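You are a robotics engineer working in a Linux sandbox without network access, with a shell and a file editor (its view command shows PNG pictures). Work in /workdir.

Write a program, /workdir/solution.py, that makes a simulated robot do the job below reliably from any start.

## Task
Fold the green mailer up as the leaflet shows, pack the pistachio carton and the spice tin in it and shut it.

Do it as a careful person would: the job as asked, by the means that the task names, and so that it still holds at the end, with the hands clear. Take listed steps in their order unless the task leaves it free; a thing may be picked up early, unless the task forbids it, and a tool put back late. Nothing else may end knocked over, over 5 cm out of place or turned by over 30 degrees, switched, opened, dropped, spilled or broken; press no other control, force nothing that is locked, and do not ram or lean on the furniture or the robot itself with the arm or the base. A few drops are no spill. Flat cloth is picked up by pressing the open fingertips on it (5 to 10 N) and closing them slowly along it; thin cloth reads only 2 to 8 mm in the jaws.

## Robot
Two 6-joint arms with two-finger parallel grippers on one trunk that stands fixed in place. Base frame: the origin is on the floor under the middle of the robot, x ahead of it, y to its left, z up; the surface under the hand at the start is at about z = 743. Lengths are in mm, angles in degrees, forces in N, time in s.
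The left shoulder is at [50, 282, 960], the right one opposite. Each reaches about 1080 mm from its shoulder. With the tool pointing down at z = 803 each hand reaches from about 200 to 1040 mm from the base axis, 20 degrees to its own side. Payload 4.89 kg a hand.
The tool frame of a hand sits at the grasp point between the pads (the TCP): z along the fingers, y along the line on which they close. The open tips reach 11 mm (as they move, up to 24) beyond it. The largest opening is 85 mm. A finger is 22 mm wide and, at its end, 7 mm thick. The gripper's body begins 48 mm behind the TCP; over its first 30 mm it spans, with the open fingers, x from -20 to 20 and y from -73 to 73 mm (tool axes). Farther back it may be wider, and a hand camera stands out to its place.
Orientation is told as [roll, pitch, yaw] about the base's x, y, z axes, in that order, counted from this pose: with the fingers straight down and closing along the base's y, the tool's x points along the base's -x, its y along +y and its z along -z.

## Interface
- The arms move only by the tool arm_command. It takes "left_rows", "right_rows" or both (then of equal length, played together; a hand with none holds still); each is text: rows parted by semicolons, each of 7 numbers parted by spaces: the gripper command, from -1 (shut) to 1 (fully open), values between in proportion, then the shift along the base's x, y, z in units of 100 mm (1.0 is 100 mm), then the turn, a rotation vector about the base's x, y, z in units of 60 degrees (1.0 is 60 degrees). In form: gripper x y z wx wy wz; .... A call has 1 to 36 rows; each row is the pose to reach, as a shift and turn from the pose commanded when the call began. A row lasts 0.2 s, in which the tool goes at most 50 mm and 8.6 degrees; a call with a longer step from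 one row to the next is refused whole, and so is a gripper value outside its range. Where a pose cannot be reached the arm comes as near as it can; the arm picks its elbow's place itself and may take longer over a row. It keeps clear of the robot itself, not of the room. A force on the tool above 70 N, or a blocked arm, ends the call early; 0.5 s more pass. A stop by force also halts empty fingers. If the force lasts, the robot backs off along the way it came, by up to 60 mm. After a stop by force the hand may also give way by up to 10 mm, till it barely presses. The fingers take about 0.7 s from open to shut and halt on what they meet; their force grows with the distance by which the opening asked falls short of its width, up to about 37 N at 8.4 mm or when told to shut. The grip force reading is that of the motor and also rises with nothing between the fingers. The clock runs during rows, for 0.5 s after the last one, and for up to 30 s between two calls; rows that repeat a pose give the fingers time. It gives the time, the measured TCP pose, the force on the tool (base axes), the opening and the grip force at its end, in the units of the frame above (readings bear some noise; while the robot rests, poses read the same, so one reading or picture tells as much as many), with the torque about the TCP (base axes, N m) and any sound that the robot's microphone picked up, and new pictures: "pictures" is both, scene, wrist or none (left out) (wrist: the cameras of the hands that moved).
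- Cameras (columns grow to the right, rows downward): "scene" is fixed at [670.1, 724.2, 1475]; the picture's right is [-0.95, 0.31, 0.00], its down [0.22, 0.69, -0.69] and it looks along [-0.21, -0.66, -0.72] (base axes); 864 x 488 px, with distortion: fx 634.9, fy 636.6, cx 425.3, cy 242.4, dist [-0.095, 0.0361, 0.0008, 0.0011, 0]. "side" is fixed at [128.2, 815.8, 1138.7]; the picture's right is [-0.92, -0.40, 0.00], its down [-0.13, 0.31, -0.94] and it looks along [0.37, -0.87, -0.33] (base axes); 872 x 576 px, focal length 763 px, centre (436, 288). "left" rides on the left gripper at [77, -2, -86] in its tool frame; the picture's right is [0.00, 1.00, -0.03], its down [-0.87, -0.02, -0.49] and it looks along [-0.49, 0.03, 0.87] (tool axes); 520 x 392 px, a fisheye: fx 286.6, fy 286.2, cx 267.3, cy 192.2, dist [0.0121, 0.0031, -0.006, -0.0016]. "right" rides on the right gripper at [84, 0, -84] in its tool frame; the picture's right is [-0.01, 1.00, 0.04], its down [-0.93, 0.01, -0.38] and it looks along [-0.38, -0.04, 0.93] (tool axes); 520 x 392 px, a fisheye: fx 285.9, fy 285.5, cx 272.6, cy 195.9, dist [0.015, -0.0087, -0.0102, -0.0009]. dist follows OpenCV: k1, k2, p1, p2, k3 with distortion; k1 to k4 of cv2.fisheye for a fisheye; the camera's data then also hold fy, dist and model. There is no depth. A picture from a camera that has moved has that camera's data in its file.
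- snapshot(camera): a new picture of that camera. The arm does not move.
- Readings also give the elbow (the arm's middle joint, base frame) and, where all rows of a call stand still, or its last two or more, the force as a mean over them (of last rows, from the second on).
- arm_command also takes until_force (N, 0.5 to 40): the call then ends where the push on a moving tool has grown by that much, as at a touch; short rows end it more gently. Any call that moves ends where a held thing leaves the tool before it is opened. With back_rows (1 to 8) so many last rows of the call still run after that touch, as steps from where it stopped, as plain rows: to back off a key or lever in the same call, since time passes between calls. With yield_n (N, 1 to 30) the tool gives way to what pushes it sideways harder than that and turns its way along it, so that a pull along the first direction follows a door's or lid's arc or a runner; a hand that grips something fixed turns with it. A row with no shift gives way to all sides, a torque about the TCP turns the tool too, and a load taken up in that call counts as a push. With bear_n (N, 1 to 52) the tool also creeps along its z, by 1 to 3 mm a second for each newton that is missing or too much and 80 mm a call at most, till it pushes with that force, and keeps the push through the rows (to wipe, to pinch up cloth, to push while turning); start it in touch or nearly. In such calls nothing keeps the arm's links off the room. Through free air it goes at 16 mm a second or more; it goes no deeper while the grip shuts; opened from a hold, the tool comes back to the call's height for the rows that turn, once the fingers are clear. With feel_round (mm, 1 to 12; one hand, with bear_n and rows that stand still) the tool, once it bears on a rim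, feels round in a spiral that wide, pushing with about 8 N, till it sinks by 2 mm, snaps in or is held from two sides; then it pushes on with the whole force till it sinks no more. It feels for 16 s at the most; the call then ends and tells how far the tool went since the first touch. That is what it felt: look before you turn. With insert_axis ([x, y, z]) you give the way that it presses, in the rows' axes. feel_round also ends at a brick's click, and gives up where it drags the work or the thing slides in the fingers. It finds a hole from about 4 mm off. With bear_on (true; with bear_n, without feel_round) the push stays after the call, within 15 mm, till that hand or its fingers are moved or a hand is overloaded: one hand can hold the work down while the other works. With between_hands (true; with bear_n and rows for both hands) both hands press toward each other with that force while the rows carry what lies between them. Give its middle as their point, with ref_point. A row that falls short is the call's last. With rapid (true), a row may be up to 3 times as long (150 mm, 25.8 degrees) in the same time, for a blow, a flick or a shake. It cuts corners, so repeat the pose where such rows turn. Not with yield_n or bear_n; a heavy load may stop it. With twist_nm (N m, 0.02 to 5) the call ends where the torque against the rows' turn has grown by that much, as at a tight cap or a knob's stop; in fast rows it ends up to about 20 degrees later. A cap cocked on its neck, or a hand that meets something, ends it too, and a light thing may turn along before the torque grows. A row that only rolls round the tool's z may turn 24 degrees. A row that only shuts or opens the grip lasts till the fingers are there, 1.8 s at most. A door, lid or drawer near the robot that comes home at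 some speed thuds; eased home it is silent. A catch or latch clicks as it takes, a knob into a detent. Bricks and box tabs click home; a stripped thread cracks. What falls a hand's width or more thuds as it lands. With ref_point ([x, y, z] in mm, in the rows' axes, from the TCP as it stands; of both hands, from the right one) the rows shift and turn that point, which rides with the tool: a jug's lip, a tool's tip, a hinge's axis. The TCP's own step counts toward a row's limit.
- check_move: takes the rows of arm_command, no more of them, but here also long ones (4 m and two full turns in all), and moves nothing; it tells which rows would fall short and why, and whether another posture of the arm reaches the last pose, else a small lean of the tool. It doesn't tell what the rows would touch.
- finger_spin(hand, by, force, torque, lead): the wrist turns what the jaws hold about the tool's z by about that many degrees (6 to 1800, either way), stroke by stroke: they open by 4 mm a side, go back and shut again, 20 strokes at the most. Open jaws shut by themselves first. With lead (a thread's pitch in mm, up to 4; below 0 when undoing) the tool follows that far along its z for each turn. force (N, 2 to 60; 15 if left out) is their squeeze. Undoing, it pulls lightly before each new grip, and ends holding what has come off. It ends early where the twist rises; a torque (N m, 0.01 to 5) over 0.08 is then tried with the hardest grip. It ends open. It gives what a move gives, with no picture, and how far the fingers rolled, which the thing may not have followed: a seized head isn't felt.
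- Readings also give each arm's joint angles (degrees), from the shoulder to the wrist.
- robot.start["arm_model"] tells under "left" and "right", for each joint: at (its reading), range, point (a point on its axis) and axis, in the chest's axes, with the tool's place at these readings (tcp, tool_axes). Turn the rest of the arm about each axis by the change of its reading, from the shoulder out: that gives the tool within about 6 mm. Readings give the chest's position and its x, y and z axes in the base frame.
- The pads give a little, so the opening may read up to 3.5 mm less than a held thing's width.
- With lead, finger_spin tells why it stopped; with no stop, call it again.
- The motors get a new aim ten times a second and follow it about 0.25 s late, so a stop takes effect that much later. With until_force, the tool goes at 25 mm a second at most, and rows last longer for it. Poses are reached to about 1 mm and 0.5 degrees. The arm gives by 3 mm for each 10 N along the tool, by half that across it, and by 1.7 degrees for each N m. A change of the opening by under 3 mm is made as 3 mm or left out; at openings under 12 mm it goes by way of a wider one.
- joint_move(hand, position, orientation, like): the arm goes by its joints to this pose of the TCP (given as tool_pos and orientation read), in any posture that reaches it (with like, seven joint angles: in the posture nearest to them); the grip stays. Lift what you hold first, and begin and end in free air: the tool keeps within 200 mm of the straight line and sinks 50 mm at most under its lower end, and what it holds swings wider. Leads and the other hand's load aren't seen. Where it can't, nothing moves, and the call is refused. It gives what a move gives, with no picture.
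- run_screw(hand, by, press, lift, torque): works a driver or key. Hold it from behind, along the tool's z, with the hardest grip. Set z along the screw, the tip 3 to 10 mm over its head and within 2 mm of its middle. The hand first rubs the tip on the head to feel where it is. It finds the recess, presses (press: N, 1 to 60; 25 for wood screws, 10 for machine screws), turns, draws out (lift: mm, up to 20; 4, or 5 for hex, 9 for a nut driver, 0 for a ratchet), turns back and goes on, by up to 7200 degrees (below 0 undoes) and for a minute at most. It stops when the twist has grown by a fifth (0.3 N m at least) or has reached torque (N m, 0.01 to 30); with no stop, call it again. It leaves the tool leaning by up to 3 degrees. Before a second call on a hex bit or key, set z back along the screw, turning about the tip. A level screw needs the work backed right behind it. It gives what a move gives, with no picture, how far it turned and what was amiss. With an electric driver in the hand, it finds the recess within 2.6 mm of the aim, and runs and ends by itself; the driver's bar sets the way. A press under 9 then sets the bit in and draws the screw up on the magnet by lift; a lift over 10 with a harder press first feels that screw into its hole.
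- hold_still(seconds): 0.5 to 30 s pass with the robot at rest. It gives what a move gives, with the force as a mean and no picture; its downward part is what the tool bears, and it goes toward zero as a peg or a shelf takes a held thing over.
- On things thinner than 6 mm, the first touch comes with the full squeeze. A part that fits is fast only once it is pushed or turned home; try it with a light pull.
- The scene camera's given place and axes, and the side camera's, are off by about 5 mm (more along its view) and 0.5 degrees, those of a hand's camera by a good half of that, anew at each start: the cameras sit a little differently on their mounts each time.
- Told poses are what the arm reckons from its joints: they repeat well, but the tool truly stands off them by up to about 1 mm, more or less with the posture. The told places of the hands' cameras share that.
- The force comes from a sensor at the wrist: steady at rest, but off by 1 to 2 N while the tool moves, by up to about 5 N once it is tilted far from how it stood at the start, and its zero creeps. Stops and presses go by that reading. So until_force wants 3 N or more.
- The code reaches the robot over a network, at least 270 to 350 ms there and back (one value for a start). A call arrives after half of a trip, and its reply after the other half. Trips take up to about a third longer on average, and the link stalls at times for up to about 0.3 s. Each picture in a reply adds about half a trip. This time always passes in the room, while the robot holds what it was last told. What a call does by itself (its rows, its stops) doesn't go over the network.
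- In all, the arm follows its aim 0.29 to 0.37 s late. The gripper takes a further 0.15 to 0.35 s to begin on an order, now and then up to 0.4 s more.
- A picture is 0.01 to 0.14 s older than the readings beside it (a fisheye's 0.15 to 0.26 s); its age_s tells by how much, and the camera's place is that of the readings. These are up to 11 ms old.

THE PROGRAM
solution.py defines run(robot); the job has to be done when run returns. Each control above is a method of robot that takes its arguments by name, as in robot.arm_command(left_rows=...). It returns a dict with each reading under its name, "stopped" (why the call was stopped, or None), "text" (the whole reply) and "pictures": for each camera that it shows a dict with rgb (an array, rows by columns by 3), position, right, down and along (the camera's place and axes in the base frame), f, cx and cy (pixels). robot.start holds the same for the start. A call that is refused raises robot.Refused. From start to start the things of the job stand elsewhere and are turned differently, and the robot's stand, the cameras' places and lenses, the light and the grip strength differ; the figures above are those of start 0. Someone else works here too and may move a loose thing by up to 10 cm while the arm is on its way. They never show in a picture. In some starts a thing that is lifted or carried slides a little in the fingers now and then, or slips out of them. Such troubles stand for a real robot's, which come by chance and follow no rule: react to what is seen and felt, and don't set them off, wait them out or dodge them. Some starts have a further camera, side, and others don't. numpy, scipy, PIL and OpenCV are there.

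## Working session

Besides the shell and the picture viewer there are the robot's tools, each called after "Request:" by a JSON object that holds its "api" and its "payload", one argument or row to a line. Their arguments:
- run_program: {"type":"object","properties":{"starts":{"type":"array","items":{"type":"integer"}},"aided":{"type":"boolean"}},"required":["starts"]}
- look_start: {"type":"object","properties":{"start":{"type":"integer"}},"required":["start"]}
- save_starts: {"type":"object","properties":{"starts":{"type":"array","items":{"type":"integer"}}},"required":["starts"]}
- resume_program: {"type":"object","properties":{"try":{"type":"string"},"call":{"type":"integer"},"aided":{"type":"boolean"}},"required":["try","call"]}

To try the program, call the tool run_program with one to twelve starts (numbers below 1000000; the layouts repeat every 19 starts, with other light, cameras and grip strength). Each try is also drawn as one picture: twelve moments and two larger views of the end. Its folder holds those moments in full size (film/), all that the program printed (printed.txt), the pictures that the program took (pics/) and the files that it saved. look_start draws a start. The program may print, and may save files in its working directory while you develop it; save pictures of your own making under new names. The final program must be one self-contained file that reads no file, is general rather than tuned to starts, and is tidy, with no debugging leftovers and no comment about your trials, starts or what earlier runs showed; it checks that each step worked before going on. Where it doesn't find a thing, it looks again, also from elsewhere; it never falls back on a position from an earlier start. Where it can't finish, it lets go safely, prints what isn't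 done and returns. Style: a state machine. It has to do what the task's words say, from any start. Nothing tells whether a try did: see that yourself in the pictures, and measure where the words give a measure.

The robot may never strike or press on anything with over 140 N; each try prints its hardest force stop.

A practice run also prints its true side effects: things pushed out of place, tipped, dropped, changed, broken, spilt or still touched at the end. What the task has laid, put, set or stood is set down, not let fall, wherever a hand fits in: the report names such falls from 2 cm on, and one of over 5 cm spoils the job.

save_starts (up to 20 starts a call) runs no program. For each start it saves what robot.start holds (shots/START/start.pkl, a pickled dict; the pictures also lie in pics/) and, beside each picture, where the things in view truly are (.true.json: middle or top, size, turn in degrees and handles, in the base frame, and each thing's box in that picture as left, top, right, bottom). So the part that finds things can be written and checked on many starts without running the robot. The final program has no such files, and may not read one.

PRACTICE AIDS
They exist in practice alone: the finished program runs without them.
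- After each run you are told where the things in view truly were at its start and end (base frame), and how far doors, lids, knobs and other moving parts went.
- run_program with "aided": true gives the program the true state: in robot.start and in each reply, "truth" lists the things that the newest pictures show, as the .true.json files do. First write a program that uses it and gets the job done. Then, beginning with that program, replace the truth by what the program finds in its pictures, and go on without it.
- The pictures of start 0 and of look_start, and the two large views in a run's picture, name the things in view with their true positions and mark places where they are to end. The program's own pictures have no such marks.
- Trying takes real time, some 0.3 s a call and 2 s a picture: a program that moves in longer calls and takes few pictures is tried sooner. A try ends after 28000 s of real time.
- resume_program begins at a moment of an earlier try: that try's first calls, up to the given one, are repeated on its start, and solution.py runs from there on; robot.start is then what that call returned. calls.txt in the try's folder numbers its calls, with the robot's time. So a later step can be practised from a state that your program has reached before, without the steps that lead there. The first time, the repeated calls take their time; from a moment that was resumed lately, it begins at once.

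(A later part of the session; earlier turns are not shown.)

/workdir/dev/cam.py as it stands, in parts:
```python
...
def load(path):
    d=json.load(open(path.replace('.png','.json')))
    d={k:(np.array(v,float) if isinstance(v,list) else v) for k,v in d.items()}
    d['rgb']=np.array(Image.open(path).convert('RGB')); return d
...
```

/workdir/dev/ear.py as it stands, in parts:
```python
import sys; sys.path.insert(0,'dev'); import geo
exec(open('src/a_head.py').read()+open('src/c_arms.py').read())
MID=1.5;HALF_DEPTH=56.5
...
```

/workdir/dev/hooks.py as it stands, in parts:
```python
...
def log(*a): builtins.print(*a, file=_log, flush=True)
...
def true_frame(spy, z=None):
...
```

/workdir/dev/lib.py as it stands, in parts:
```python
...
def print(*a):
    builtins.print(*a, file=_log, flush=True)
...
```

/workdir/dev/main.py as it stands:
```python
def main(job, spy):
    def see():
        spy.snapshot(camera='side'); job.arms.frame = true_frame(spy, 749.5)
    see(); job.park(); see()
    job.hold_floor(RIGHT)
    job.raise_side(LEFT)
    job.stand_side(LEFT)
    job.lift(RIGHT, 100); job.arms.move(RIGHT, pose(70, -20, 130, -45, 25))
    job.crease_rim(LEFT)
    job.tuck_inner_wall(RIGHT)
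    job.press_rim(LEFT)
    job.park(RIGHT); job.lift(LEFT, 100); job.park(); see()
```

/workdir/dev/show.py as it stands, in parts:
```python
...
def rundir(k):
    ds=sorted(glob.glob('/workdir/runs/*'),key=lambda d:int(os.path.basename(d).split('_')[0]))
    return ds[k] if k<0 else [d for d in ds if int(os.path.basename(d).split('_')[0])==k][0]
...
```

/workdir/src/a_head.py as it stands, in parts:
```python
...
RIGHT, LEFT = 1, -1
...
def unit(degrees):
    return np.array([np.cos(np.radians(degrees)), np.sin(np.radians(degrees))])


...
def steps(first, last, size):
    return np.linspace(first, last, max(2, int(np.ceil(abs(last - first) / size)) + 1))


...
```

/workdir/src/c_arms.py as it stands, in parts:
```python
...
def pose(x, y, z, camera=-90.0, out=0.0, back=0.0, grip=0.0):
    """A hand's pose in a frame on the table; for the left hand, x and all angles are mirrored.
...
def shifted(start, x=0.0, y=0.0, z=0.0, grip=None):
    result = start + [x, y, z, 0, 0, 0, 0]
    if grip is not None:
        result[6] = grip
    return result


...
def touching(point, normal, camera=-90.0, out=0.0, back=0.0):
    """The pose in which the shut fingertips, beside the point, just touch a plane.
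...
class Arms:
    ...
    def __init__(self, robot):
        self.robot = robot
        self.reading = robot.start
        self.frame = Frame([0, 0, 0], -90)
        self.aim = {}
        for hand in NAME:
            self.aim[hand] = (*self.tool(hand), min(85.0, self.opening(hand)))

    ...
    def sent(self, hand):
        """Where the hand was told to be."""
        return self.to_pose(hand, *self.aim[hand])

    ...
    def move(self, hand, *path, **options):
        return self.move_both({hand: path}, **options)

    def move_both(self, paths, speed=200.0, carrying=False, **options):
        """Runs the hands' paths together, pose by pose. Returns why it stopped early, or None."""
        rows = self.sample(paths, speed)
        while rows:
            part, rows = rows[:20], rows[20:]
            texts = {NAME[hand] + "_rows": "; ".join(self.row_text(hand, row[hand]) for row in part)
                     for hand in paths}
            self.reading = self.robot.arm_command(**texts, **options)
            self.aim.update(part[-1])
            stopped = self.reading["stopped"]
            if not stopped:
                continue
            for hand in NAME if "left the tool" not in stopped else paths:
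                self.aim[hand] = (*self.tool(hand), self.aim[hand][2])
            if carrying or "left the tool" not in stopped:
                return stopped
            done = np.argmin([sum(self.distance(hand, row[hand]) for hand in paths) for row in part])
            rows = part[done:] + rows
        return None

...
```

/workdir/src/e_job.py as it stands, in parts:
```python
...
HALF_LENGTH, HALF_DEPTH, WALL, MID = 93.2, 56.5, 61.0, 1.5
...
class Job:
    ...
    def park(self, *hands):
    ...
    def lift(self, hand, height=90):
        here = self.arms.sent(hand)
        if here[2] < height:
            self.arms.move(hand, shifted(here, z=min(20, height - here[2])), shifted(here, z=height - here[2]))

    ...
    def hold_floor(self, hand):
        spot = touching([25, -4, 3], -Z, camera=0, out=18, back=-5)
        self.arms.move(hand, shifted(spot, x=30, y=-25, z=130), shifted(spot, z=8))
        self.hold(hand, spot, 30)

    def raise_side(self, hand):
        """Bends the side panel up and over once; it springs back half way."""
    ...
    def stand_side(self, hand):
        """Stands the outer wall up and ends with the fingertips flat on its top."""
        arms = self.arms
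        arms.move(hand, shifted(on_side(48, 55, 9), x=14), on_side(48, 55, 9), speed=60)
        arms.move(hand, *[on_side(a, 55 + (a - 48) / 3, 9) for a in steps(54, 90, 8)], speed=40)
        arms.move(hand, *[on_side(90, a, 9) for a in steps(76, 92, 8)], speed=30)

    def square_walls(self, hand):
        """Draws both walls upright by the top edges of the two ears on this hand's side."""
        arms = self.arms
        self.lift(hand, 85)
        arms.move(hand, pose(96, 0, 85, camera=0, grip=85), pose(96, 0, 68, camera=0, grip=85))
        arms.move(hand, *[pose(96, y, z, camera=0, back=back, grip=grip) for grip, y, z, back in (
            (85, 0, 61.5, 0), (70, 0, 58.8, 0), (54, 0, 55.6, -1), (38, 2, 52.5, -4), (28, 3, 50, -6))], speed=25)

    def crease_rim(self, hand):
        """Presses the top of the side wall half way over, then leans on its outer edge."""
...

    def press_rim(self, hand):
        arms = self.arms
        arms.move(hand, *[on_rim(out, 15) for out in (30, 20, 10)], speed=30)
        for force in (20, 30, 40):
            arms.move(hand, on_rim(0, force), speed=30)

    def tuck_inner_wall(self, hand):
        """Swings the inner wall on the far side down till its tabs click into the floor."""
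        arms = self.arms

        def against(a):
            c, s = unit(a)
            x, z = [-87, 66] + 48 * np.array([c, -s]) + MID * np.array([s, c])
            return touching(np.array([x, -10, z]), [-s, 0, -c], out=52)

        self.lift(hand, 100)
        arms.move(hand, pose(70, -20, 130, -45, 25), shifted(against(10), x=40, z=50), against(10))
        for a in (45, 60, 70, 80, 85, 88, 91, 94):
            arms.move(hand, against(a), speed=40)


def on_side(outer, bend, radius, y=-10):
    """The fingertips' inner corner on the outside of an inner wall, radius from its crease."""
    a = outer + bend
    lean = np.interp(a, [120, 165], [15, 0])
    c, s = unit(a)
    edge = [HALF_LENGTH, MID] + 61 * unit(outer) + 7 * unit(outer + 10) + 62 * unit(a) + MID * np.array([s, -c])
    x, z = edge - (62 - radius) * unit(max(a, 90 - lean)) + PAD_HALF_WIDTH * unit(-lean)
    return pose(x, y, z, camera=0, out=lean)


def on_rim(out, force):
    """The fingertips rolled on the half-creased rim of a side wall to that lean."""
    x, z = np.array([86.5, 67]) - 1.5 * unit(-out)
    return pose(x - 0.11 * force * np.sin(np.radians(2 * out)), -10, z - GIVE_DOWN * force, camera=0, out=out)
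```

```bash
cd /workdir; python3 dev/show.py -1 24:200 | cut -c1-200
```

```text
24 raise_side L(-167,-4,87 g0 F0,1,0 ) eFL=76 eFR=79 eBL=74 eBR=78 oL=47 tL=4 iL=47 F=72 B=67 Lid=7 M(-1,0,0,0)
25 stand_side L(-148,-9,59 g0 F-1,1,0 pad+/iL:0 pad-/iL:0) oL=49
26  L(-95,-10,74 g0 F-2,0,2 pad+/iL:0 pad-/iL:0) eFL=93 eBL=93 oL=92 tL=6 iL=54 F=70 B=65
27  L(-94,-10,73 g0 F-1,-1,3 pad+/iL:0 pad-/iL:0) tL=8 iL=66
28 lift R(24,-4,101 g0 F0,1,0 ) eFL=91 eBL=91 iL=70 M(0,1,0,0)
30 crease_rim L(-93,-9,71 g0 F-1,0,10 pad-/tL:-0 pad+/tL:-0 pad-/iL:-0 pad+/iL:-0) tL=12 iL=85
31  L(-93,-9,70 g0 F-1,-1,17 pad-/tL:-1 pad+/tL:-1 pad-/iL:-1 pad+/iL:-1) tL=14
33  L(-91,-9,70 g0 F-1,-2,22 pad-/tL:-1 pad+/tL:-1 pad-/iL:-1 pad+/iL:-1) eFL=94 eBL=94
34  L(-90,-9,70 g0 F0,-3,27 pad-/tL:-1 pad+/tL:-1 pad-/iL:-1 pad+/iL:-1) eFL=96 eBL=96 tL=18
35  L(-90,-9,68 g0 F0,-5,26 pad-/tL:-1 pad+/tL:-1 pad-/iL:-1 pad+/iL:-1) eFL=94 oL=90 tL=46 iL=66
36  L(-84,-9,65 g0 F-1,-1,9 pad-/oL:1 pad+/oL:1 pad-/tL:-1 pad+/tL:-1 pad-/iL:-1 pad+/iL:-1) eFL=115 eBL=110 oL=98 tL=31 iL=48 M(1,1,0,0)
37 tuck_inner_wall R(-38,-10,64 g0 F0,2,1 pad-/iL:-1 plate-/iL:-0) eFL=113 tL=34 iL=58 F=66
38  R(-46,-10,52 g0 F18,-4,44 pad-/iL:-2 pad+/iL:-0) eFL=111 tL=20 iL=88
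39  R(-48,-9,52 g0 F4,-1,6 pad-/iL:-1 pad+/iL:1) eFL=108 eBL=106 iL=91 M(0,1,0,0) stopped in row 2 (right hand): the force on the tool passed its limit at 71
40  R(-54,-8,49 g0 F3,0,4 pad-/iL:-1 pad+/iL:1) eFL=101 eBL=101 oL=94 iL=98 M(-2,2,1,0) stopped in row 5 (right hand): the force on the tool passed its limit at 81
41  R(-64,-8,46 g0 F6,-1,10 pad-/iL:-1 pad+/iL:-0) eFL=89 eBL=89 oL=89 tL=25 iL=106 M(-3,3,1,0) stopped in row 5 (right hand): the force on the tool passed its limit at 71
42  R(-67,-7,45 g0 F7,-2,10 pad-/iL:-2 pad+/iL:-0)  M(-6,4,1,0) stopped in row 4 (right hand): the force on the tool passed its limit at 74
43  R(-69,-6,46 g0 F7,0,10 pad-/iL:-2 pad+/iL:-0)  M(-9,6,1,0) stopped in row 4 (right hand): the force on the tool passed its limit at 73
44  R(-71,-6,46 g0 F6,-1,8 pad-/iL:-1 pad+/iL:-0)  M(-11,6,1,0) stopped in row 4 (right hand): the force on the tool passed its limit at 74
45  R(-74,-5,46 g0 F6,-1,9 pad-/iL:-1 pad+/iL:-0)  M(-14,6,1,0) stopped in row 4 (right hand): the force on the tool passed its limit at 74
46 press_rim L(-88,-7,70 g0 F-13,3,19 pad-/tL:-1 pad+/tL:-1 pad-/iL:-1 pad+/iL:-1) HANDS(13, 'plate+', 'pad+') eFL=96 eBL=96 oL=92 M(-12,6,1,0)
47  L(-84,-10,62 g0 F1,2,5 pad-/iL:-0 pad+/iL:-0) HANDS(2, 'plate+', 'pad+') eFL=91 eBL=91 oL=90 tL=27 iL=103 M(-16,6,1,0)
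48  L(-84,-10,60 g0 F-1,0,10 pad-/iL:-1 pad+/iL:-1) HANDS(2, 'plate+', 'pad+') eFL=89 eBL=89
49  L(-84,-10,60 g0 F1,-1,18 pad-/iL:-1 pad+/iL:-1) HANDS(2, 'plate+', 'pad+') 
50 park R(228,-40,197 g0 F0,0,0 ) tL=29 iL=101 M(-17,6,1,0)
52 lift L(-84,-10,99 g0 F-1,1,0 ) eFL=76 eBL=74 oL=56 tL=21 iL=61 M(-19,5,1,0)
```

```bash
cd /workdir; python3 - <<'E'
s=open('src/e_job.py').read()
s=s.replace("for a in steps(54, 90, 8)], speed=40)","for a in steps(54, 87, 8)], speed=40)").replace("[on_side(90, a, 9) for a in steps(76, 92, 8)]","[on_side(87, a, 9) for a in steps(76, 95, 8)]")
s=s.replace("""        arms.move(hand, pose(70, -20, 130, -45, 25), shifted(against(10), x=40, z=50), against(10))
""","""        arms.move(hand, pose(70, -20, 130, -45, 25), shifted(against(10), x=40, z=50), against(10))
        arms.move(-hand, shifted(on_rim(40, 20), x=5), shifted(on_rim(40, 20), x=5), shifted(on_rim(40, 20), x=2), speed=20)
""")
open('src/e_job.py','w').write(s)
s=open('dev/main.py').read()
s=s.replace("job.lift(RIGHT, 100); job.arms.move(RIGHT, pose(70, -20, 130, -45, 25))","job.square_walls(RIGHT)")
open('dev/main.py','w').write(s)
E
./mk
```

```text
(no output)
```

Request:
{"api": "resume_program", "payload": {
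  "try": "021_start1",
  "call": 114,
  "aided": true
}}

```text
start 1: the program ran to its end; ended at 358 s after 57 calls; force stops 0; side effects: none; picture: runs/028_start1/film.png
truly, at the start (base frame, mm): green mailer middle [484.0, 28.0, 751.0], turned -85.0 degrees; pistachio carton middle [472.0, 373.0, 759.0], turned 35.0 degrees; green mailer inside top [488.0, 28.0, 753.0], turned -85.0 degrees; spice tin middle [543.0, -266.0, 758.0], turned -43.0 degrees; green mailer right inner wall middle [499.0, -163.0, 751.0], turned to 0.0 degrees (shut 90.0, open 0.0); green mailer right wall top middle [496.0, -130.0, 751.0], turned to 0.0 degrees (shut 90.0, open 0.0); green mailer right outer wall middle [494.0, -96.0, 751.0], turned to -0.0 degrees (shut 90.0, open 0.0); green mailer right back ear middle [578.0, -80.0, 751.0], turned to 0.0 degrees (shut 90.0, open 0.0); green mailer left lid wing middle [648.0, 145.0, 751.0], turned to 0.0 degrees (shut 90.0, open 0.0); mailer leaflet middle [883.0, 101.0, 882.0], turned -78.0 degrees; green mailer right front ear middle [408.0, -94.0, 751.0], turned to -0.0 degrees (shut 90.0, open 0.0); green mailer left back ear middle [560.0, 149.0, 751.0], turned to 0.0 degrees (shut 90.0, open 0.0); green mailer right lid wing middle [665.0, -63.0, 751.0], turned to 0.0 degrees (shut 90.0, open 0.0); green mailer left inner wall middle [469.0, 218.0, 751.0], turned to 0.0 degrees (shut 90.0, open 0.0); green mailer back wall middle [571.0, 35.0, 751.0], turned to -0.0 degrees (shut 90.0, open 0.0); green mailer left wall top middle [471.0, 185.0, 751.0], turned to 0.0 degrees (shut 90.0, open 0.0)
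truly, at the end (base frame, mm): green mailer middle [495.0, 32.0, 751.0], turned -86.0 degrees; pistachio carton middle [472.0, 373.0, 759.0], turned 35.0 degrees; green mailer inside top [499.0, 33.0, 753.0], turned -86.0 degrees; spice tin middle [543.0, -266.0, 758.0], turned -43.0 degrees; green mailer left wall top middle [485.0, 163.0, 803.0], turned to 41.0 degrees (shut 90.0, open 0.0); green mailer left inner wall middle [487.0, 135.0, 817.0], turned to 65.0 degrees (shut 90.0, open 0.0); green mailer left lid wing middle [579.0, 144.0, 862.0], turned to 0.1 degrees (shut 90.0, open 0.0); green mailer right lid wing middle [595.0, -65.0, 862.0], turned to 0.2 degrees (shut 90.0, open 0.0); green mailer right inner wall middle [510.0, -158.0, 751.0], turned to 0.1 degrees (shut 90.0, open 0.0); green mailer right front ear middle [463.0, -65.0, 786.0], turned to 79.2 degrees (shut 90.0, open 0.0); green mailer left front ear middle [448.0, 125.0, 785.0], turned to 75.8 degrees (shut 90.0, open 0.0); green mailer left outer wall middle [487.0, 144.0, 775.0], turned to 51.7 degrees (shut 90.0, open 0.0); green mailer right wall top middle [508.0, -125.0, 751.0], turned to -0.1 degrees (shut 90.0, open 0.0); green mailer left back ear middle [531.0, 132.0, 787.0], turned to 74.3 degrees (shut 90.0, open 0.0); green mailer right back ear middle [546.0, -59.0, 787.0], turned to 78.5 degrees (shut 90.0, open 0.0); green mailer right outer wall middle [505.0, -91.0, 751.0], turned to 0.0 degrees (shut 90.0, open 0.0)
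truly, parts that move: green mailer right inner wall turns from 90 (shut) to 0 (open) degrees: 0 at the start, 0 to 0.1 on the way, 0.1 at the end; green mailer right wall top turns from 90 (shut) to 0 (open) degrees: 0 at the start, -0.1 to 0 on the way, -0.1 at the end; green mailer right outer wall turns from 90 (shut) to 0 (open) degrees: -0 at the start, -0 to -0 on the way, 0 at the end; green mailer right back ear turns from 90 (shut) to 0 (open) degrees: 0 at the start, 0 to 78.6 on the way, 78.5 at the end; green mailer left lid wing turns from 90 (shut) to 0 (open) degrees: 0 at the start, 0 to 0.1 on the way, 0.1 at the end; green mailer right front ear turns from 90 (shut) to 0 (open) degrees: -0 at the start, -0 to 79.4 on the way, 79.2 at the end; green mailer left back ear turns from 90 (shut) to 0 (open) degrees: 0 at the start, 0 to 92.2 on the way, 74.3 at the end; green mailer right lid wing turns from 90 (shut) to 0 (open) degrees: 0 at the start, 0 to 0.2 on the way, 0.2 at the end
```

```bash
cd /workdir; python3 dev/show.py -1 24:200 | cut -c1-200
```

```text
24 raise_side L(-168,-4,87 g0 F1,1,0 ) eFL=76 eFR=79 eBL=74 eBR=78 oL=47 tL=2 iL=47 F=72 B=67 Lid=7 M(-1,0,0,0)
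25 stand_side L(-147,-10,60 g0 F-1,1,0 pad+/iL:0 pad-/iL:0) oL=50
26  L(-99,-9,75 g0 F-3,-1,1 pad-/iL:1 pad+/iL:1) eFL=90 eBL=90 oL=90 iL=51 F=70 B=65
27  L(-97,-9,73 g0 F-1,-1,4 pad-/iL:0 pad+/iL:0) tL=6 iL=66
28 lift<square_walls R(24,-4,85 g0 F0,0,0 ) iL=69
29 square_walls R(97,0,68 g85 F0,0,1 ) iL=72
30  R(97,3,52 g28 F0,0,5 pad+/eFR:-2 plate+/eFR:-1 pad-/eBR:-2) F=92 B=85 Lid=4
31 crease_rim L(-94,-9,71 g0 F-5,0,10 pad-/tL:-0 pad+/tL:-0 pad-/iL:-0 pad+/iL:-0) tL=14 iL=84
32  L(-93,-9,70 g0 F-4,-2,17 pad-/tL:-1 pad+/tL:-1 pad-/iL:-1 pad+/iL:-1) tL=16
33  L(-93,-10,70 g0 F-4,-3,20 pad-/tL:-1 pad+/tL:-1 pad-/iL:-1 pad+/iL:-1) tL=20 iL=81
34  L(-91,-9,68 g0 F0,-2,19 pad-/tL:-1 pad+/tL:-1 pad-/iL:-1 pad+/iL:-1) tL=42 iL=72
35  L(-91,-9,65 g0 F0,-2,15 pad-/oL:1 pad+/oL:1 pad-/tL:-1 pad+/tL:-1 pad-/iL:-1 pad+/iL:-1) oL=88 tL=79 iL=47
36  L(-86,-9,70 g0 F-7,-3,22 pad-/oL:-0 pad+/oL:-0 pad-/tL:-0 pad+/tL:-0 pad-/iL:0 pad+/iL:0) oL=90 tL=55
38 tuck_inner_wall R(-38,-10,63 g0 F1,1,0 )  M(0,1,0,0)
39  L(-88,-8,68 g0 F-6,-1,17 pad-/oL:-1 pad+/oL:-1 pad-/tL:-1 pad+/tL:-1 pad-/iL:-0 pad+/iL:-0) F=88
40  R(-51,-10,34 g0 F1,1,1 pad-/iL:-0 pad+/iL:1) tL=67 iL=67
41  R(-61,-11,26 g0 F2,1,1 pad+/iL:-0 pad-/iL:1) tL=70 iL=78
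42  R(-66,-10,22 g0 F1,2,1 pad+/iL:-0 pad-/iL:1) tL=75 iL=83
43  R(-74,-10,20 g0 F3,1,0 pad+/iL:-1) iL=92
44  R(-75,-10,20 g0 F7,0,2 pad+/iL:-1 plate+/iL:1) iL=95
45  R(-77,-10,20 g0 F10,-1,4 pad+/iL:-1 plate+/iL:1) tL=72 iL=99
46  R(-79,-10,20 g0 F10,0,4 pad+/iL:-1 plate+/iL:0) HANDS(18, 'foll+', 'pad+') tL=70 iL=104
47  R(-81,-10,20 g0 F8,0,5 pad+/iL:-1 plate+/iL:-0) HANDS(15, 'foll+', 'pad+') iL=108
48 press_rim L(-86,-8,66 g0 F-7,1,8 pad-/oL:1 pad+/oL:1 pad-/tL:-1 pad+/tL:-1 pad-/iL:-1 pad+/iL:-1) HANDS(11, 'coupl+', 'pad+') B=82
49  L(-86,-9,66 g0 F-4,0,13 pad-/tL:-1 pad+/tL:-1 pad-/iL:-1 pad+/iL:-1) HANDS(10, 'foll+', 'pad+') F=82
50  L(-86,-9,66 g0 F-5,-1,20 pad-/tL:-1 pad+/tL:-1 pad-/iL:-1 pad+/iL:-1) HANDS(10, 'foll+', 'pad+') 
51  L(-86,-9,66 g0 F-6,-3,28 pad-/tL:-1 pad+/tL:-1 pad-/iL:-1 pad+/iL:-1) HANDS(10, 'foll+', 'pad+') 
54 lift L(-85,-10,100 g0 F0,1,-1 ) eFL=76 eBL=74 oL=52 tL=41 iL=65 F=76 B=70 M(1,0,0,0)
```

```bash
cd /workdir; cat > dev/tab.py <<'E'
import pickle,sys,numpy as np
sys.path.insert(0,'/workdir/dev'); from show import rundir
rec=pickle.load(open(rundir(int(sys.argv[1]))+'/rec.pkl','rb')); sd=sys.argv[2] if len(sys.argv)>2 else 'left'
u=lambda a:np.array([np.cos(np.radians(a)),np.sin(np.radians(a))])
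for r in rec:
    T=r['truth']
    try: o,t,i=[T[sd+k]['now'] for k in (' outer wall',' wall top',' inner wall')]
    except KeyError: continue
    if o+t+i>255: print(r['n'],r['tag'][:12],o,t,i,'tab',([93.2,1.5]+61.1*u(o)+6.8*u(o+t)+62.4*u(o+t+i)).round(2),'CLICK'*('click' in r['rep']['text']))
E
python3 dev/tab.py 25; python3 dev/tab.py 28
cat > dev/main.py <<'E'
def main(job, spy):
    a=job.arms; spy.snapshot(camera='side'); a.frame = true_frame(spy, 749.5)
    a.aim[LEFT]=(*a.aim[LEFT][:2],0); a.aim[RIGHT]=(*a.aim[RIGHT][:2],0)
    for k in range(8): a.move(RIGHT, shifted(a.sent(RIGHT), x=-1.5), speed=20)
    for k in range(3): a.move(LEFT, shifted(a.sent(LEFT), z=-2.5), speed=20)
    for k in range(4): a.move(RIGHT, shifted(a.sent(RIGHT), x=4), speed=20)
    job.park(RIGHT); job.lift(LEFT, 120); job.park()
E
./mk
```

```text
43 tuck_inner_w 90.4 65.4 101.2 tab [72.53  4.59] 
44 tuck_inner_w 90.3 65.5 105.9 tab [77.67  3.64] 
45 tuck_inner_w 90.3 65.6 108.6 tab [80.69  3.26] 
46 tuck_inner_w 90.3 65.6 111.9 tab [84.28  3.02] 
47 tuck_inner_w 90.3 65.7 114.2 tab [86.89  2.97] 
48 press_rim 90.2 67.1 112.8 tab [86.82  2.82] 
49 press_rim 90.1 68.2 111.7 tab [86.78  2.71] 
50 press_rim 90.0 69.2 110.8 tab [86.84  2.61] 
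51 press_rim 89.9 70.1 109.9 tab [86.81  2.53] 
52 park 89.7 72.2 106.9 tab [85.75  2.33] 
53 settle<park 89.7 72.3 106.7 tab [85.64  2.32] 
54 lift 89.8 71.0 108.0 tab [85.68  2.45] 
55 park 89.8 71.0 108.0 tab [85.68  2.45] 
56 settle<park 89.8 71.0 108.0 tab [85.68  2.45] 
57 see 89.8 71.0 108.0 tab [85.68  2.45] 
43 tuck_inner_w 90.4 76.0 92.0 tab [73.62  3.07] 
44 tuck_inner_w 90.4 74.7 94.7 tab [75.15  2.93] 
45 tuck_inner_w 90.4 72.2 99.0 tab [77.17  2.9 ] 
46 tuck_inner_w 90.4 70.0 103.6 tab [79.84  2.82] 
47 tuck_inner_w 90.4 68.6 108.5 tab [83.7   2.69] 
48 press_rim 90.4 68.7 109.7 tab [85.11  2.64] 
49 press_rim 90.4 68.7 109.7 tab [85.11  2.64] 
50 press_rim 90.4 68.8 109.7 tab [85.22  2.62] 
51 press_rim 90.4 68.8 109.7 tab [85.22  2.62] 
52 park 90.4 69.2 109.3 tab [85.2   2.58] 
53 settle<park 90.4 69.2 109.2 tab [85.09  2.58] 
```

Request:
{"api": "resume_program", "payload": {
  "try": "028_start1",
  "call": 164,
  "aided": true
}}

```text
start 1: the program ran to its end; ended at 376 s after 21 calls; force stops 0; side effects: none; picture: runs/029_start1/film.png
truly, at the start (base frame, mm): green mailer middle [484.0, 28.0, 751.0], turned -85.0 degrees; pistachio carton middle [472.0, 373.0, 759.0], turned 35.0 degrees; green mailer inside top [488.0, 28.0, 753.0], turned -85.0 degrees; spice tin middle [543.0, -266.0, 758.0], turned -43.0 degrees; green mailer right inner wall middle [499.0, -163.0, 751.0], turned to 0.0 degrees (shut 90.0, open 0.0); green mailer right wall top middle [496.0, -130.0, 751.0], turned to 0.0 degrees (shut 90.0, open 0.0); green mailer right outer wall middle [494.0, -96.0, 751.0], turned to -0.0 degrees (shut 90.0, open 0.0); green mailer right back ear middle [578.0, -80.0, 751.0], turned to 0.0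 degrees (shut 90.0, open 0.0); green mailer left lid wing middle [648.0, 145.0, 751.0], turned to 0.0 degrees (shut 90.0, open 0.0); mailer leaflet middle [883.0, 101.0, 882.0], turned -78.0 degrees; green mailer right front ear middle [408.0, -94.0, 751.0], turned to -0.0 degrees (shut 90.0, open 0.0); green mailer left back ear middle [560.0, 149.0, 751.0], turned to 0.0 degrees (shut 90.0, open 0.0); green mailer right lid wing middle [665.0, -63.0, 751.0], turned to 0.0 degrees (shut 90.0, open 0.0); green mailer left inner wall middle [469.0, 218.0, 751.0], turned to 0.0 degrees (shut 90.0, open 0.0); green mailer back wall middle [571.0, 35.0, 751.0], turned to -0.0 degrees (shut 90.0, open 0.0); green mailer left wall top middle [471.0, 185.0, 751.0], turned to 0.0 degrees (shut 90.0, open 0.0)
truly, at the end (base frame, mm): green mailer middle [494.0, 40.0, 751.0], turned -86.0 degrees; pistachio carton middle [472.0, 373.0, 759.0], turned 35.0 degrees; green mailer inside top [498.0, 40.0, 753.0], turned -86.0 degrees; spice tin middle [543.0, -266.0, 758.0], turned -43.0 degrees; green mailer left lid wing middle [545.0, 148.0, 868.0], turned to 0.1 degrees (shut 90.0, open 0.0); green mailer right lid wing middle [558.0, -60.0, 868.0], turned to 0.2 degrees (shut 90.0, open 0.0); green mailer left wall top middle [488.0, 130.0, 812.0], turned to 92.8 degrees (shut 90.0, open 0.0); green mailer left front ear middle [456.0, 128.0, 781.0], turned to 89.5 degrees (shut 90.0, open 0.0); green mailer left outer wall middle [488.0, 134.0, 782.0], turned to 89.5 degrees (shut 90.0, open 0.0); green mailer right inner wall middle [507.0, -151.0, 751.0], turned to 0.1 degrees (shut 90.0, open 0.0); green mailer left inner wall middle [489.0, 126.0, 782.0], turned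 to 86.5 degrees (shut 90.0, open 0.0); green mailer left back ear middle [521.0, 132.0, 781.0], turned to 89.5 degrees (shut 90.0, open 0.0); green mailer right wall top middle [505.0, -117.0, 751.0], turned to -0.1 degrees (shut 90.0, open 0.0); green mailer right front ear middle [467.0, -56.0, 781.0], turned to 79.2 degrees (shut 90.0, open 0.0); green mailer tuck flap middle [548.0, 44.0, 949.0], turned to 1.3 degrees (shut 90.0, open 0.0); green mailer right back ear middle [534.0, -52.0, 781.0], turned to 78.4 degrees (shut 90.0, open 0.0)
truly, parts that move: green mailer right inner wall turns from 90 (shut) to 0 (open) degrees: 0 at the start, 0 to 0.1 on the way, 0.1 at the end; green mailer right wall top turns from 90 (shut) to 0 (open) degrees: 0 at the start, -0.1 to 0 on the way, -0.1 at the end; green mailer right outer wall turns from 90 (shut) to 0 (open) degrees: -0 at the start, -0 to -0 on the way, 0 at the end; green mailer right back ear turns from 90 (shut) to 0 (open) degrees: 0 at the start, 0 to 78.6 on the way, 78.4 at the end; green mailer left lid wing turns from 90 (shut) to 0 (open) degrees: 0 at the start, 0 to 0.1 on the way, 0.1 at the end; green mailer right front ear turns from 90 (shut) to 0 (open) degrees: -0 at the start, -0 to 79.4 on the way, 79.2 at the end; green mailer left back ear turns from 90 (shut) to 0 (open) degrees: 0 at the start, 0 to 92.2 on the way, 89.5 at the end; green mailer right lid wing turns from 90 (shut) to 0 (open) degrees: 0 at the start, 0 to 0.2 on the way, 0.2 at the end
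```

```bash
cd /workdir; ALL=1 python3 dev/show.py -1 | sed 's/ pad[^)]*)/)/' | cut -c1-200; python3 dev/tab.py -1
```

```text
2  R(-83,-10,19 g0 F10,1,2) HANDS(10, 'foll+', 'pad+') F=82 B=82 Lid=4 eFL=90 eFR=79 eBL=90 eBR=78 oL=90 tL=69 iL=110 M(0,0,0,0)
3  R(-83,-10,19 g0 F13,-1,2) HANDS(10, 'foll+', 'pad+') 
4  R(-84,-10,19 g0 F16,-1,3) HANDS(9, 'foll+', 'pad+') 
5  R(-85,-10,20 g0 F18,-1,3) HANDS(9, 'foll+', 'pad+')  M(-1,-1,0,0)
6  R(-85,-10,20 g0 F20,-1,5) HANDS(9, 'foll+', 'pad+')  M(-2,-1,0,0)
7  R(-87,-10,20 g0 F20,1,4) HANDS(7, 'foll+', 'pad+')  M(-3,0,0,0)
8  R(-89,-10,20 g0 F17,0,4) HANDS(5, 'coupl+', 'knuck+') tL=76 iL=104 M(-5,0,0,0)
9  R(-91,-10,20 g0 F16,1,3) HANDS(2, 'foll+', 'pad+') tL=80 iL=100 M(-7,0,0,0) heard: click, click
10  L(-87,-9,64 g0 F-9,-1,23) HANDS(1, 'foll+', 'pad+') F=87 B=86 tL=87 iL=93 M(-8,0,0,0)
11  L(-87,-9,63 g0 F-9,-1,28) HANDS(1, 'foll+', 'pad+') tL=91 iL=90
12  L(-87,-9,63 g0 F-10,-3,34) HANDS(1, 'foll+', 'pad+') tL=94 iL=87
13  R(-92,-10,18 g0 F5,3,-1) HANDS(2, 'coupl+', 'knuck+') 
14  R(-89,-11,19 g0 F1,1,0) HANDS(4, 'foll+', 'pad+') 
15  R(-84,-11,19 g0 F0,1,0 ) HANDS(9, 'coupl+', 'knuck+') 
16  R(-81,-11,19 g0 F0,2,0 ) HANDS(12, 'coupl+', 'knuck+') 
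17 park R(228,-40,199 g0 F0,0,0 ) 
18 settle<park 
19 lift L(-85,-10,112 g0 F0,0,0 coupl+/T:-2 driv+/T:1)  M(-7,-1,0,0)
20 park L(-230,-41,192 g0 F0,1,0 ) R(231,-40,200 g0 F0,0,0 ) 
21 settle<park 

1  90.4 68.8 109.7 tab [85.22  2.62] 
2  90.4 68.8 109.7 tab [85.22  2.62] 
3  90.3 68.9 109.7 tab [85.33  2.63] 
4  90.2 69.0 109.6 tab [85.32  2.63] 
5  90.1 69.1 109.6 tab [85.43  2.63] 
6  90.1 69.1 109.7 tab [85.54  2.63] 
7  90.0 69.2 109.7 tab [85.65  2.63] 
8  90.2 76.4 103.9 tab [86.92  1.78] 
9  90.3 80.1 100.3 tab [86.94  1.34] CLICK
10  90.4 87.2 93.3 tab [86.96  0.49] 
11  90.4 90.8 89.6 tab [8.685e+01 6.000e-02] 
12  90.4 93.6 86.8 tab [86.86 -0.27] 
13  90.4 93.9 86.5 tab [86.86 -0.31] 
14  90.5 94.0 86.4 tab [86.87 -0.33] 
15  90.5 94.0 86.4 tab [86.87 -0.33] 
16  90.5 94.0 86.4 tab [86.87 -0.33] 
17 park 90.4 94.0 86.4 tab [86.86 -0.32] 
18 settle<park 90.4 94.0 86.4 tab [86.86 -0.32] 
19 lift 89.5 92.8 86.5 tab [ 8.563e+01 -6.000e-02] 
20 park 89.5 92.8 86.5 tab [ 8.563e+01 -6.000e-02] 
21 settle<park 89.5 92.8 86.5 tab [ 8.563e+01 -6.000e-02] 
```

```bash
cd /workdir
python3 - <<'E'
s=open('src/c_arms.py').read()
s=s.replace("        self.aim = {}\n","        self.clicks = 0\n        self.aim = {}\n")
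s=s.replace("            self.aim.update(part[-1])\n","            self.clicks += self.reading[\"text\"].count(\"click\")\n            self.aim.update(part[-1])\n")
open('src/c_arms.py','w').write(s)
s=open('src/e_job.py').read()
a=s.index('    def press_rim'); b=s.index('def on_side')
s=s[:a]+'''    def tuck_inner_wall(self, hand):
        """The other hand swings the inner wall down, this one presses its tabs into the floor."""
        arms, other = self.arms, -hand

        def against(a, lift=0.0):
            c, s = unit(a)
            x, z = [-87, 66 + lift] + 50 * np.array([c, -s]) + MID * np.array([s, c])
            return touching(np.array([x, -8, z]), [-s, 0, -c], out=57)

        self.lift(other, 100)
        arms.move(other, pose(70, -20, 130, -45, 25), shifted(against(10), x=40, z=50), against(10))
        clicks = arms.clicks
        for beyond in (98, 101, 104):
            leaning = on_rim(40, 20)
            arms.move(hand, shifted(leaning, x=7), shifted(leaning, x=7), shifted(leaning, x=2), speed=20)
            arms.move(other, *map(against, steps(25, 70, 10)), speed=60)
            arms.move(other, against(80, 1), against(90, 3.5), against(beyond, 4), speed=25)
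            arms.move(hand, *[on_rim(out, 15) for out in (30, 20, 10)], on_rim(0, 25), speed=30)
            arms.move_both({hand: [on_rim(0, 52)], other: [against(beyond - 3, 0)]}, speed=15)
            if arms.clicks >= clicks + 2:
                arms.move(other, against(70), shifted(against(40), x=40, z=30), pose(70, -20, 130, -90, 30))
                arms.move(hand, on_rim(0, -20), shifted(on_rim(0, 0), x=50, y=-15, z=25), speed=60)
                return True
            arms.move(hand, *[on_rim(out, 15) for out in (0, 10, 20, 30)], leaning, speed=30)
            arms.move(other, against(70), against(40), speed=60)
        return False


'''+s[b:]
s=s.replace("def on_side(outer, bend, radius, y=-10)","def on_side(outer, bend, radius, y=-16)").replace("np.sin(np.radians(2 * out)), -10, z","np.sin(np.radians(2 * out)), -16, z")
open('src/e_job.py','w').write(s)
E
cat > dev/main.py <<'E'
def main(job, spy):
    def see():
        spy.snapshot(camera='side'); job.arms.frame = true_frame(spy, 749.5)
    see(); job.park(); see()
    for hand in (LEFT, RIGHT):
        job.hold_floor(-hand)
        job.raise_side(hand)
        job.stand_side(hand)
        if hand == LEFT: job.square_walls(-hand)
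        job.crease_rim(hand)
        log(job.tuck_inner_wall(hand))
        job.park(); see()
E
./mk
```

```text
(no output)
```

Request:
{"api": "resume_program", "payload": {
  "try": "021_start1",
  "call": 114,
  "aided": true
}}

```text
start 1: the program ran to its end; ended at 436 s after 89 calls; force stops 0; side effects: none; picture: runs/030_start1/film.png
truly, at the start (base frame, mm): green mailer middle [484.0, 28.0, 751.0], turned -85.0 degrees; pistachio carton middle [472.0, 373.0, 759.0], turned 35.0 degrees; green mailer inside top [488.0, 28.0, 753.0], turned -85.0 degrees; spice tin middle [543.0, -266.0, 758.0], turned -43.0 degrees; green mailer right inner wall middle [499.0, -163.0, 751.0], turned to 0.0 degrees (shut 90.0, open 0.0); green mailer right wall top middle [496.0, -130.0, 751.0], turned to 0.0 degrees (shut 90.0, open 0.0); green mailer right outer wall middle [494.0, -96.0, 751.0], turned to -0.0 degrees (shut 90.0, open 0.0); green mailer right back ear middle [578.0, -80.0, 751.0], turned to 0.0 degrees (shut 90.0, open 0.0); green mailer left lid wing middle [648.0, 145.0, 751.0], turned to 0.0 degrees (shut 90.0, open 0.0); mailer leaflet middle [883.0, 101.0, 882.0], turned -78.0 degrees; green mailer right front ear middle [408.0, -94.0, 751.0], turned to -0.0 degrees (shut 90.0, open 0.0); green mailer left back ear middle [560.0, 149.0, 751.0], turned to 0.0 degrees (shut 90.0, open 0.0); green mailer right lid wing middle [665.0, -63.0, 751.0], turned to 0.0 degrees (shut 90.0, open 0.0); green mailer left inner wall middle [469.0, 218.0, 751.0], turned to 0.0 degrees (shut 90.0, open 0.0); green mailer back wall middle [571.0, 35.0, 751.0], turned to -0.0 degrees (shut 90.0, open 0.0); green mailer left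 wall top middle [471.0, 185.0, 751.0], turned to 0.0 degrees (shut 90.0, open 0.0)
truly, at the end (base frame, mm): green mailer middle [500.0, 77.0, 751.0], turned -86.0 degrees; pistachio carton middle [472.0, 373.0, 759.0], turned 35.0 degrees; green mailer inside top [504.0, 77.0, 753.0], turned -86.0 degrees; spice tin middle [543.0, -266.0, 758.0], turned -43.0 degrees; green mailer left lid wing middle [546.0, 185.0, 868.0], turned to 0.1 degrees (shut 90.0, open 0.0); green mailer left wall top middle [493.0, 167.0, 812.0], turned to 87.7 degrees (shut 90.0, open 0.0); green mailer tuck flap middle [548.0, 81.0, 949.0], turned to 1.3 degrees (shut 90.0, open 0.0); green mailer left front ear middle [461.0, 165.0, 781.0], turned to 89.5 degrees (shut 90.0, open 0.0); green mailer left outer wall middle [493.0, 170.0, 782.0], turned to 89.5 degrees (shut 90.0, open 0.0); green mailer left inner wall middle [494.0, 163.0, 782.0], turned to 91.6 degrees (shut 90.0, open 0.0); green mailer right lid wing middle [561.0, -23.0, 868.0], turned to 0.1 degrees (shut 90.0, open 0.0); green mailer left back ear middle [525.0, 169.0, 781.0], turned to 89.5 degrees (shut 90.0, open 0.0); green mailer lid middle [554.0, 81.0, 867.0], turned to 5.1 degrees (shut 90.0, open 0.0); green mailer right wall top middle [507.0, -13.0, 812.0], turned to 95.0 degrees (shut 90.0, open 0.0); green mailer right front ear middle [475.0, -15.0, 781.0], turned to 89.5 degrees (shut 90.0, open 0.0); green mailer right outer wall middle [507.0, -16.0, 782.0], turned to 89.6 degrees (shut 90.0, open 0.0)
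truly, parts that move: green mailer right inner wall turns from 90 (shut) to 0 (open) degrees: 0 at the start, 0 to 110.4 on the way, 84.4 at the end; green mailer right wall top turns from 90 (shut) to 0 (open) degrees: 0 at the start, -0.2 to 95 on the way, 95 at the end; green mailer right outer wall turns from 90 (shut) to 0 (open) degrees: -0 at the start, -0 to 90.4 on the way, 89.6 at the end; green mailer right back ear turns from 90 (shut) to 0 (open) degrees: 0 at the start, 0 to 90.2 on the way, 89.5 at the end; green mailer left lid wing turns from 90 (shut) to 0 (open) degrees: 0 at the start, 0 to 0.1 on the way, 0.1 at the end; green mailer right front ear turns from 90 (shut) to 0 (open) degrees: -0 at the start, -0 to 90.5 on the way, 89.5 at the end; green mailer left back ear turns from 90 (shut) to 0 (open) degrees: 0 at the start, 0 to 97.1 on the way, 89.5 at the end; green mailer right lid wing turns from 90 (shut) to 0 (open) degrees: 0 at the start, 0 to 0.2 on the way, 0.1 at the end
```

```bash
cd /workdir; python3 dev/show.py -1 24:200 | sed -E 's/ (pad|plate)[-+]\/[oti][LR]:-?[0-9]//g' | cut -c1-200
```

```text
24 raise_side L(-167,-3,87 g0 F0,1,0 ) eFL=76 eFR=79 eBL=74 eBR=78 oL=47 tL=2 iL=48 F=72 B=67 Lid=7 M(-1,0,0,0)
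25 stand_side L(-147,-16,60 g0 F-1,1,0) oL=50
26  L(-99,-16,75 g0 F-2,0,0) eFL=89 eBL=89 oL=90 iL=53 F=70 B=65
27  L(-97,-15,73 g0 F-1,0,4) tL=5 iL=67
28 lift<square_walls R(23,-4,85 g0 F1,1,0 ) iL=70
30 square_walls R(97,3,52 g28 F0,-1,6 pad+/eFR:-2 plate+/eFR:-1 pad-/eBR:-2) F=92 B=84 Lid=5
31 crease_rim L(-94,-15,71 g0 F-3,-1,10) tL=13 iL=84
32  L(-93,-15,70 g0 F-4,-3,17) tL=16
33  L(-93,-15,70 g0 F-4,-4,20) tL=18
34  L(-92,-15,69 g0 F-2,-4,21) tL=30 iL=75
35  L(-91,-15,68 g0 F1,-4,20) tL=51 iL=61
36  L(-86,-15,70 g0 F-7,-3,22) tL=54 iL=48
37 lift<tuck_inner_wall R(97,2,101 g28 F0,0,0 ) eFL=91 M(0,1,0,0)
40 tuck_inner_wall L(-87,-15,66 g0 F-4,0,11) eFL=97 eBL=97 oL=91 tL=49 iL=50 F=83 M(3,1,0,0)
41  R(-66,-8,21 g0 F2,1,1) eFL=94 eBL=94 tL=64 iL=96
42  R(-83,-8,20 g0 F15,0,-1 pad+/eFL:0) HANDS(19, 'foll+', 'pad+') eFL=90 eBL=90 iL=114 M(1,2,1,0)
43  L(-86,-14,66 g0 F-6,-2,14) HANDS(12, 'coupl+', 'pad+') tL=71 iL=109 M(-1,2,1,0)
44  L(-86,-14,65 g0 F-7,-5,34) R(-84,-8,18 g0 F5,3,3 pad+/eFL:1) HANDS(13, 'coupl+', 'pad+') tL=80 iL=101 heard: click, click
45  R(70,-20,131 g0 F0,1,0 ) tL=89 iL=92 F=84
46  L(-135,-30,92 g0 F1,0,0 ) oL=90 F=87 B=87
50 hold_floor L(-29,-7,30 g0 F0,1,0 )  M(0,0,0,0)
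52 hold<hold_floor L(-25,-3,6 g0 F-7,-4,23 pad-/floor:-0 pad+/floor:0 coupl-/F:1)  M(1,0,0,0)
65 raise_side R(200,-4,38 g0 F2,1,0) oR=6 tR=7 iR=45
66  R(64,-4,94 g0 F1,0,2 coupl-/T:-3 driv-/T:1) oR=86 tR=11 iR=54 M(0,2,1,0)
67  R(57,-4,64 g0 F0,-1,3 coupl-/Lid:-2) HANDS(17, 'conn', 'conn') eFR=89 eBR=89 tR=13 iR=95
68  R(167,-4,87 g0 F0,0,0 ) oR=45 tR=2 iR=47
69 stand_side R(147,-16,60 g0 F2,0,1) eBR=84 oR=51
70  R(98,-16,75 g0 F1,-1,3) oR=90 iR=51
71  R(97,-16,73 g0 F0,1,5) tR=5 iR=68
72 crease_rim R(94,-16,71 g0 F3,-2,10) eBR=90 tR=13 iR=84
73  R(93,-16,70 g0 F3,-3,17) tR=14
75  R(91,-16,69 g0 F0,-4,18) tR=35 iR=76
76  R(90,-16,67 g0 F0,-4,17) tR=63 iR=57
77  R(86,-15,69 g0 F9,-2,18) tR=55 iR=48
78 lift<tuck_inner_wall L(-23,-4,100 g0 F0,1,0 coupl+/T:0)  M(-1,2,1,0)
80 tuck_inner_wall R(87,-14,66 g0 F5,2,10) tR=51 iR=50 M(-4,2,1,0)
81  L(67,-8,20 g0 F-1,0,1) tR=73 iR=90
82  L(84,-7,20 g0 F-15,-1,2 pad-/eFR:0) HANDS(19, 'pad-', 'coupl-') tR=70 iR=110 M(-1,5,0,0)
83  R(85,-15,64 g0 F5,-1,13) HANDS(10, 'pad-', 'coupl-') tR=80 iR=100 F=89 M(3,7,-1,0) heard: click, click
84  L(86,-8,16 g0 F0,0,2) R(85,-15,63 g0 F6,-5,33) HANDS(10, 'pad-', 'coupl-') tR=92 iR=88 B=89
85  L(-70,-20,129 g0 F1,0,-1 ) tR=95 iR=84 M(-43,7,-1,0)
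True
True
```

```bash
cd /workdir; ALL=1 python3 dev/show.py 30 83:89 84,85 | sed -E 's/ (pad|plate)[-+]\/[oti][LR]:-?[0-9]//g' | cut -c1-200; python3 - <<'E'
import pickle
rec=pickle.load(open('runs/030_start1/rec.pkl','rb'))
for r in rec[83:86]: print(r['n'],r['rep']['right_tool_pos'],r['rep']['right_wrist_force'],r['rep']['left_joint angles'],r['rep']['t'])
E
```

```text
83 tuck_inner_wall R(85,-15,64 g0 F5,-1,13) HANDS(10, 'pad-', 'coupl-') eFL=90 eFR=90 eBL=90 eBR=90 oL=90 tL=88 iL=92 oR=90 tR=80 iR=100 F=89 B=89 Lid=5 M(3,7,-1,0) heard: click, click
84  L(86,-8,16 g0 F0,0,2) R(85,-15,63 g0 F6,-5,33) HANDS(10, 'pad-', 'coupl-') tR=92 iR=88
85  L(-70,-20,129 g0 F1,0,-1 ) tR=95 iR=84 M(-43,7,-1,0)
86  R(135,-30,92 g0 F0,0,0 ) 
87 park L(-231,-40,200 g0 F0,0,0 ) R(230,-40,200 g0 F-1,0,0 ) 
88 settle<park 
True
True

84 [489.3, -52.6, 836.7] [-4.9, -6.8, 32.6] [14.9, 46.9, 0.0, 122.9, 197.0, 37.7, 33.1] 426.1
85 [488.4, -52.5, 824.7] [0.1, 0.1, 0.4] [7.1, 6.9, 0.0, 129.6, 143.3, 60.5, 13.8] 428.6
86 [478.4, -103.4, 865.9] [-0.1, 0.1, 0.5] [7.1, 6.9, 0.0, 129.5, 143.0, 60.6, 13.8] 431.0
```

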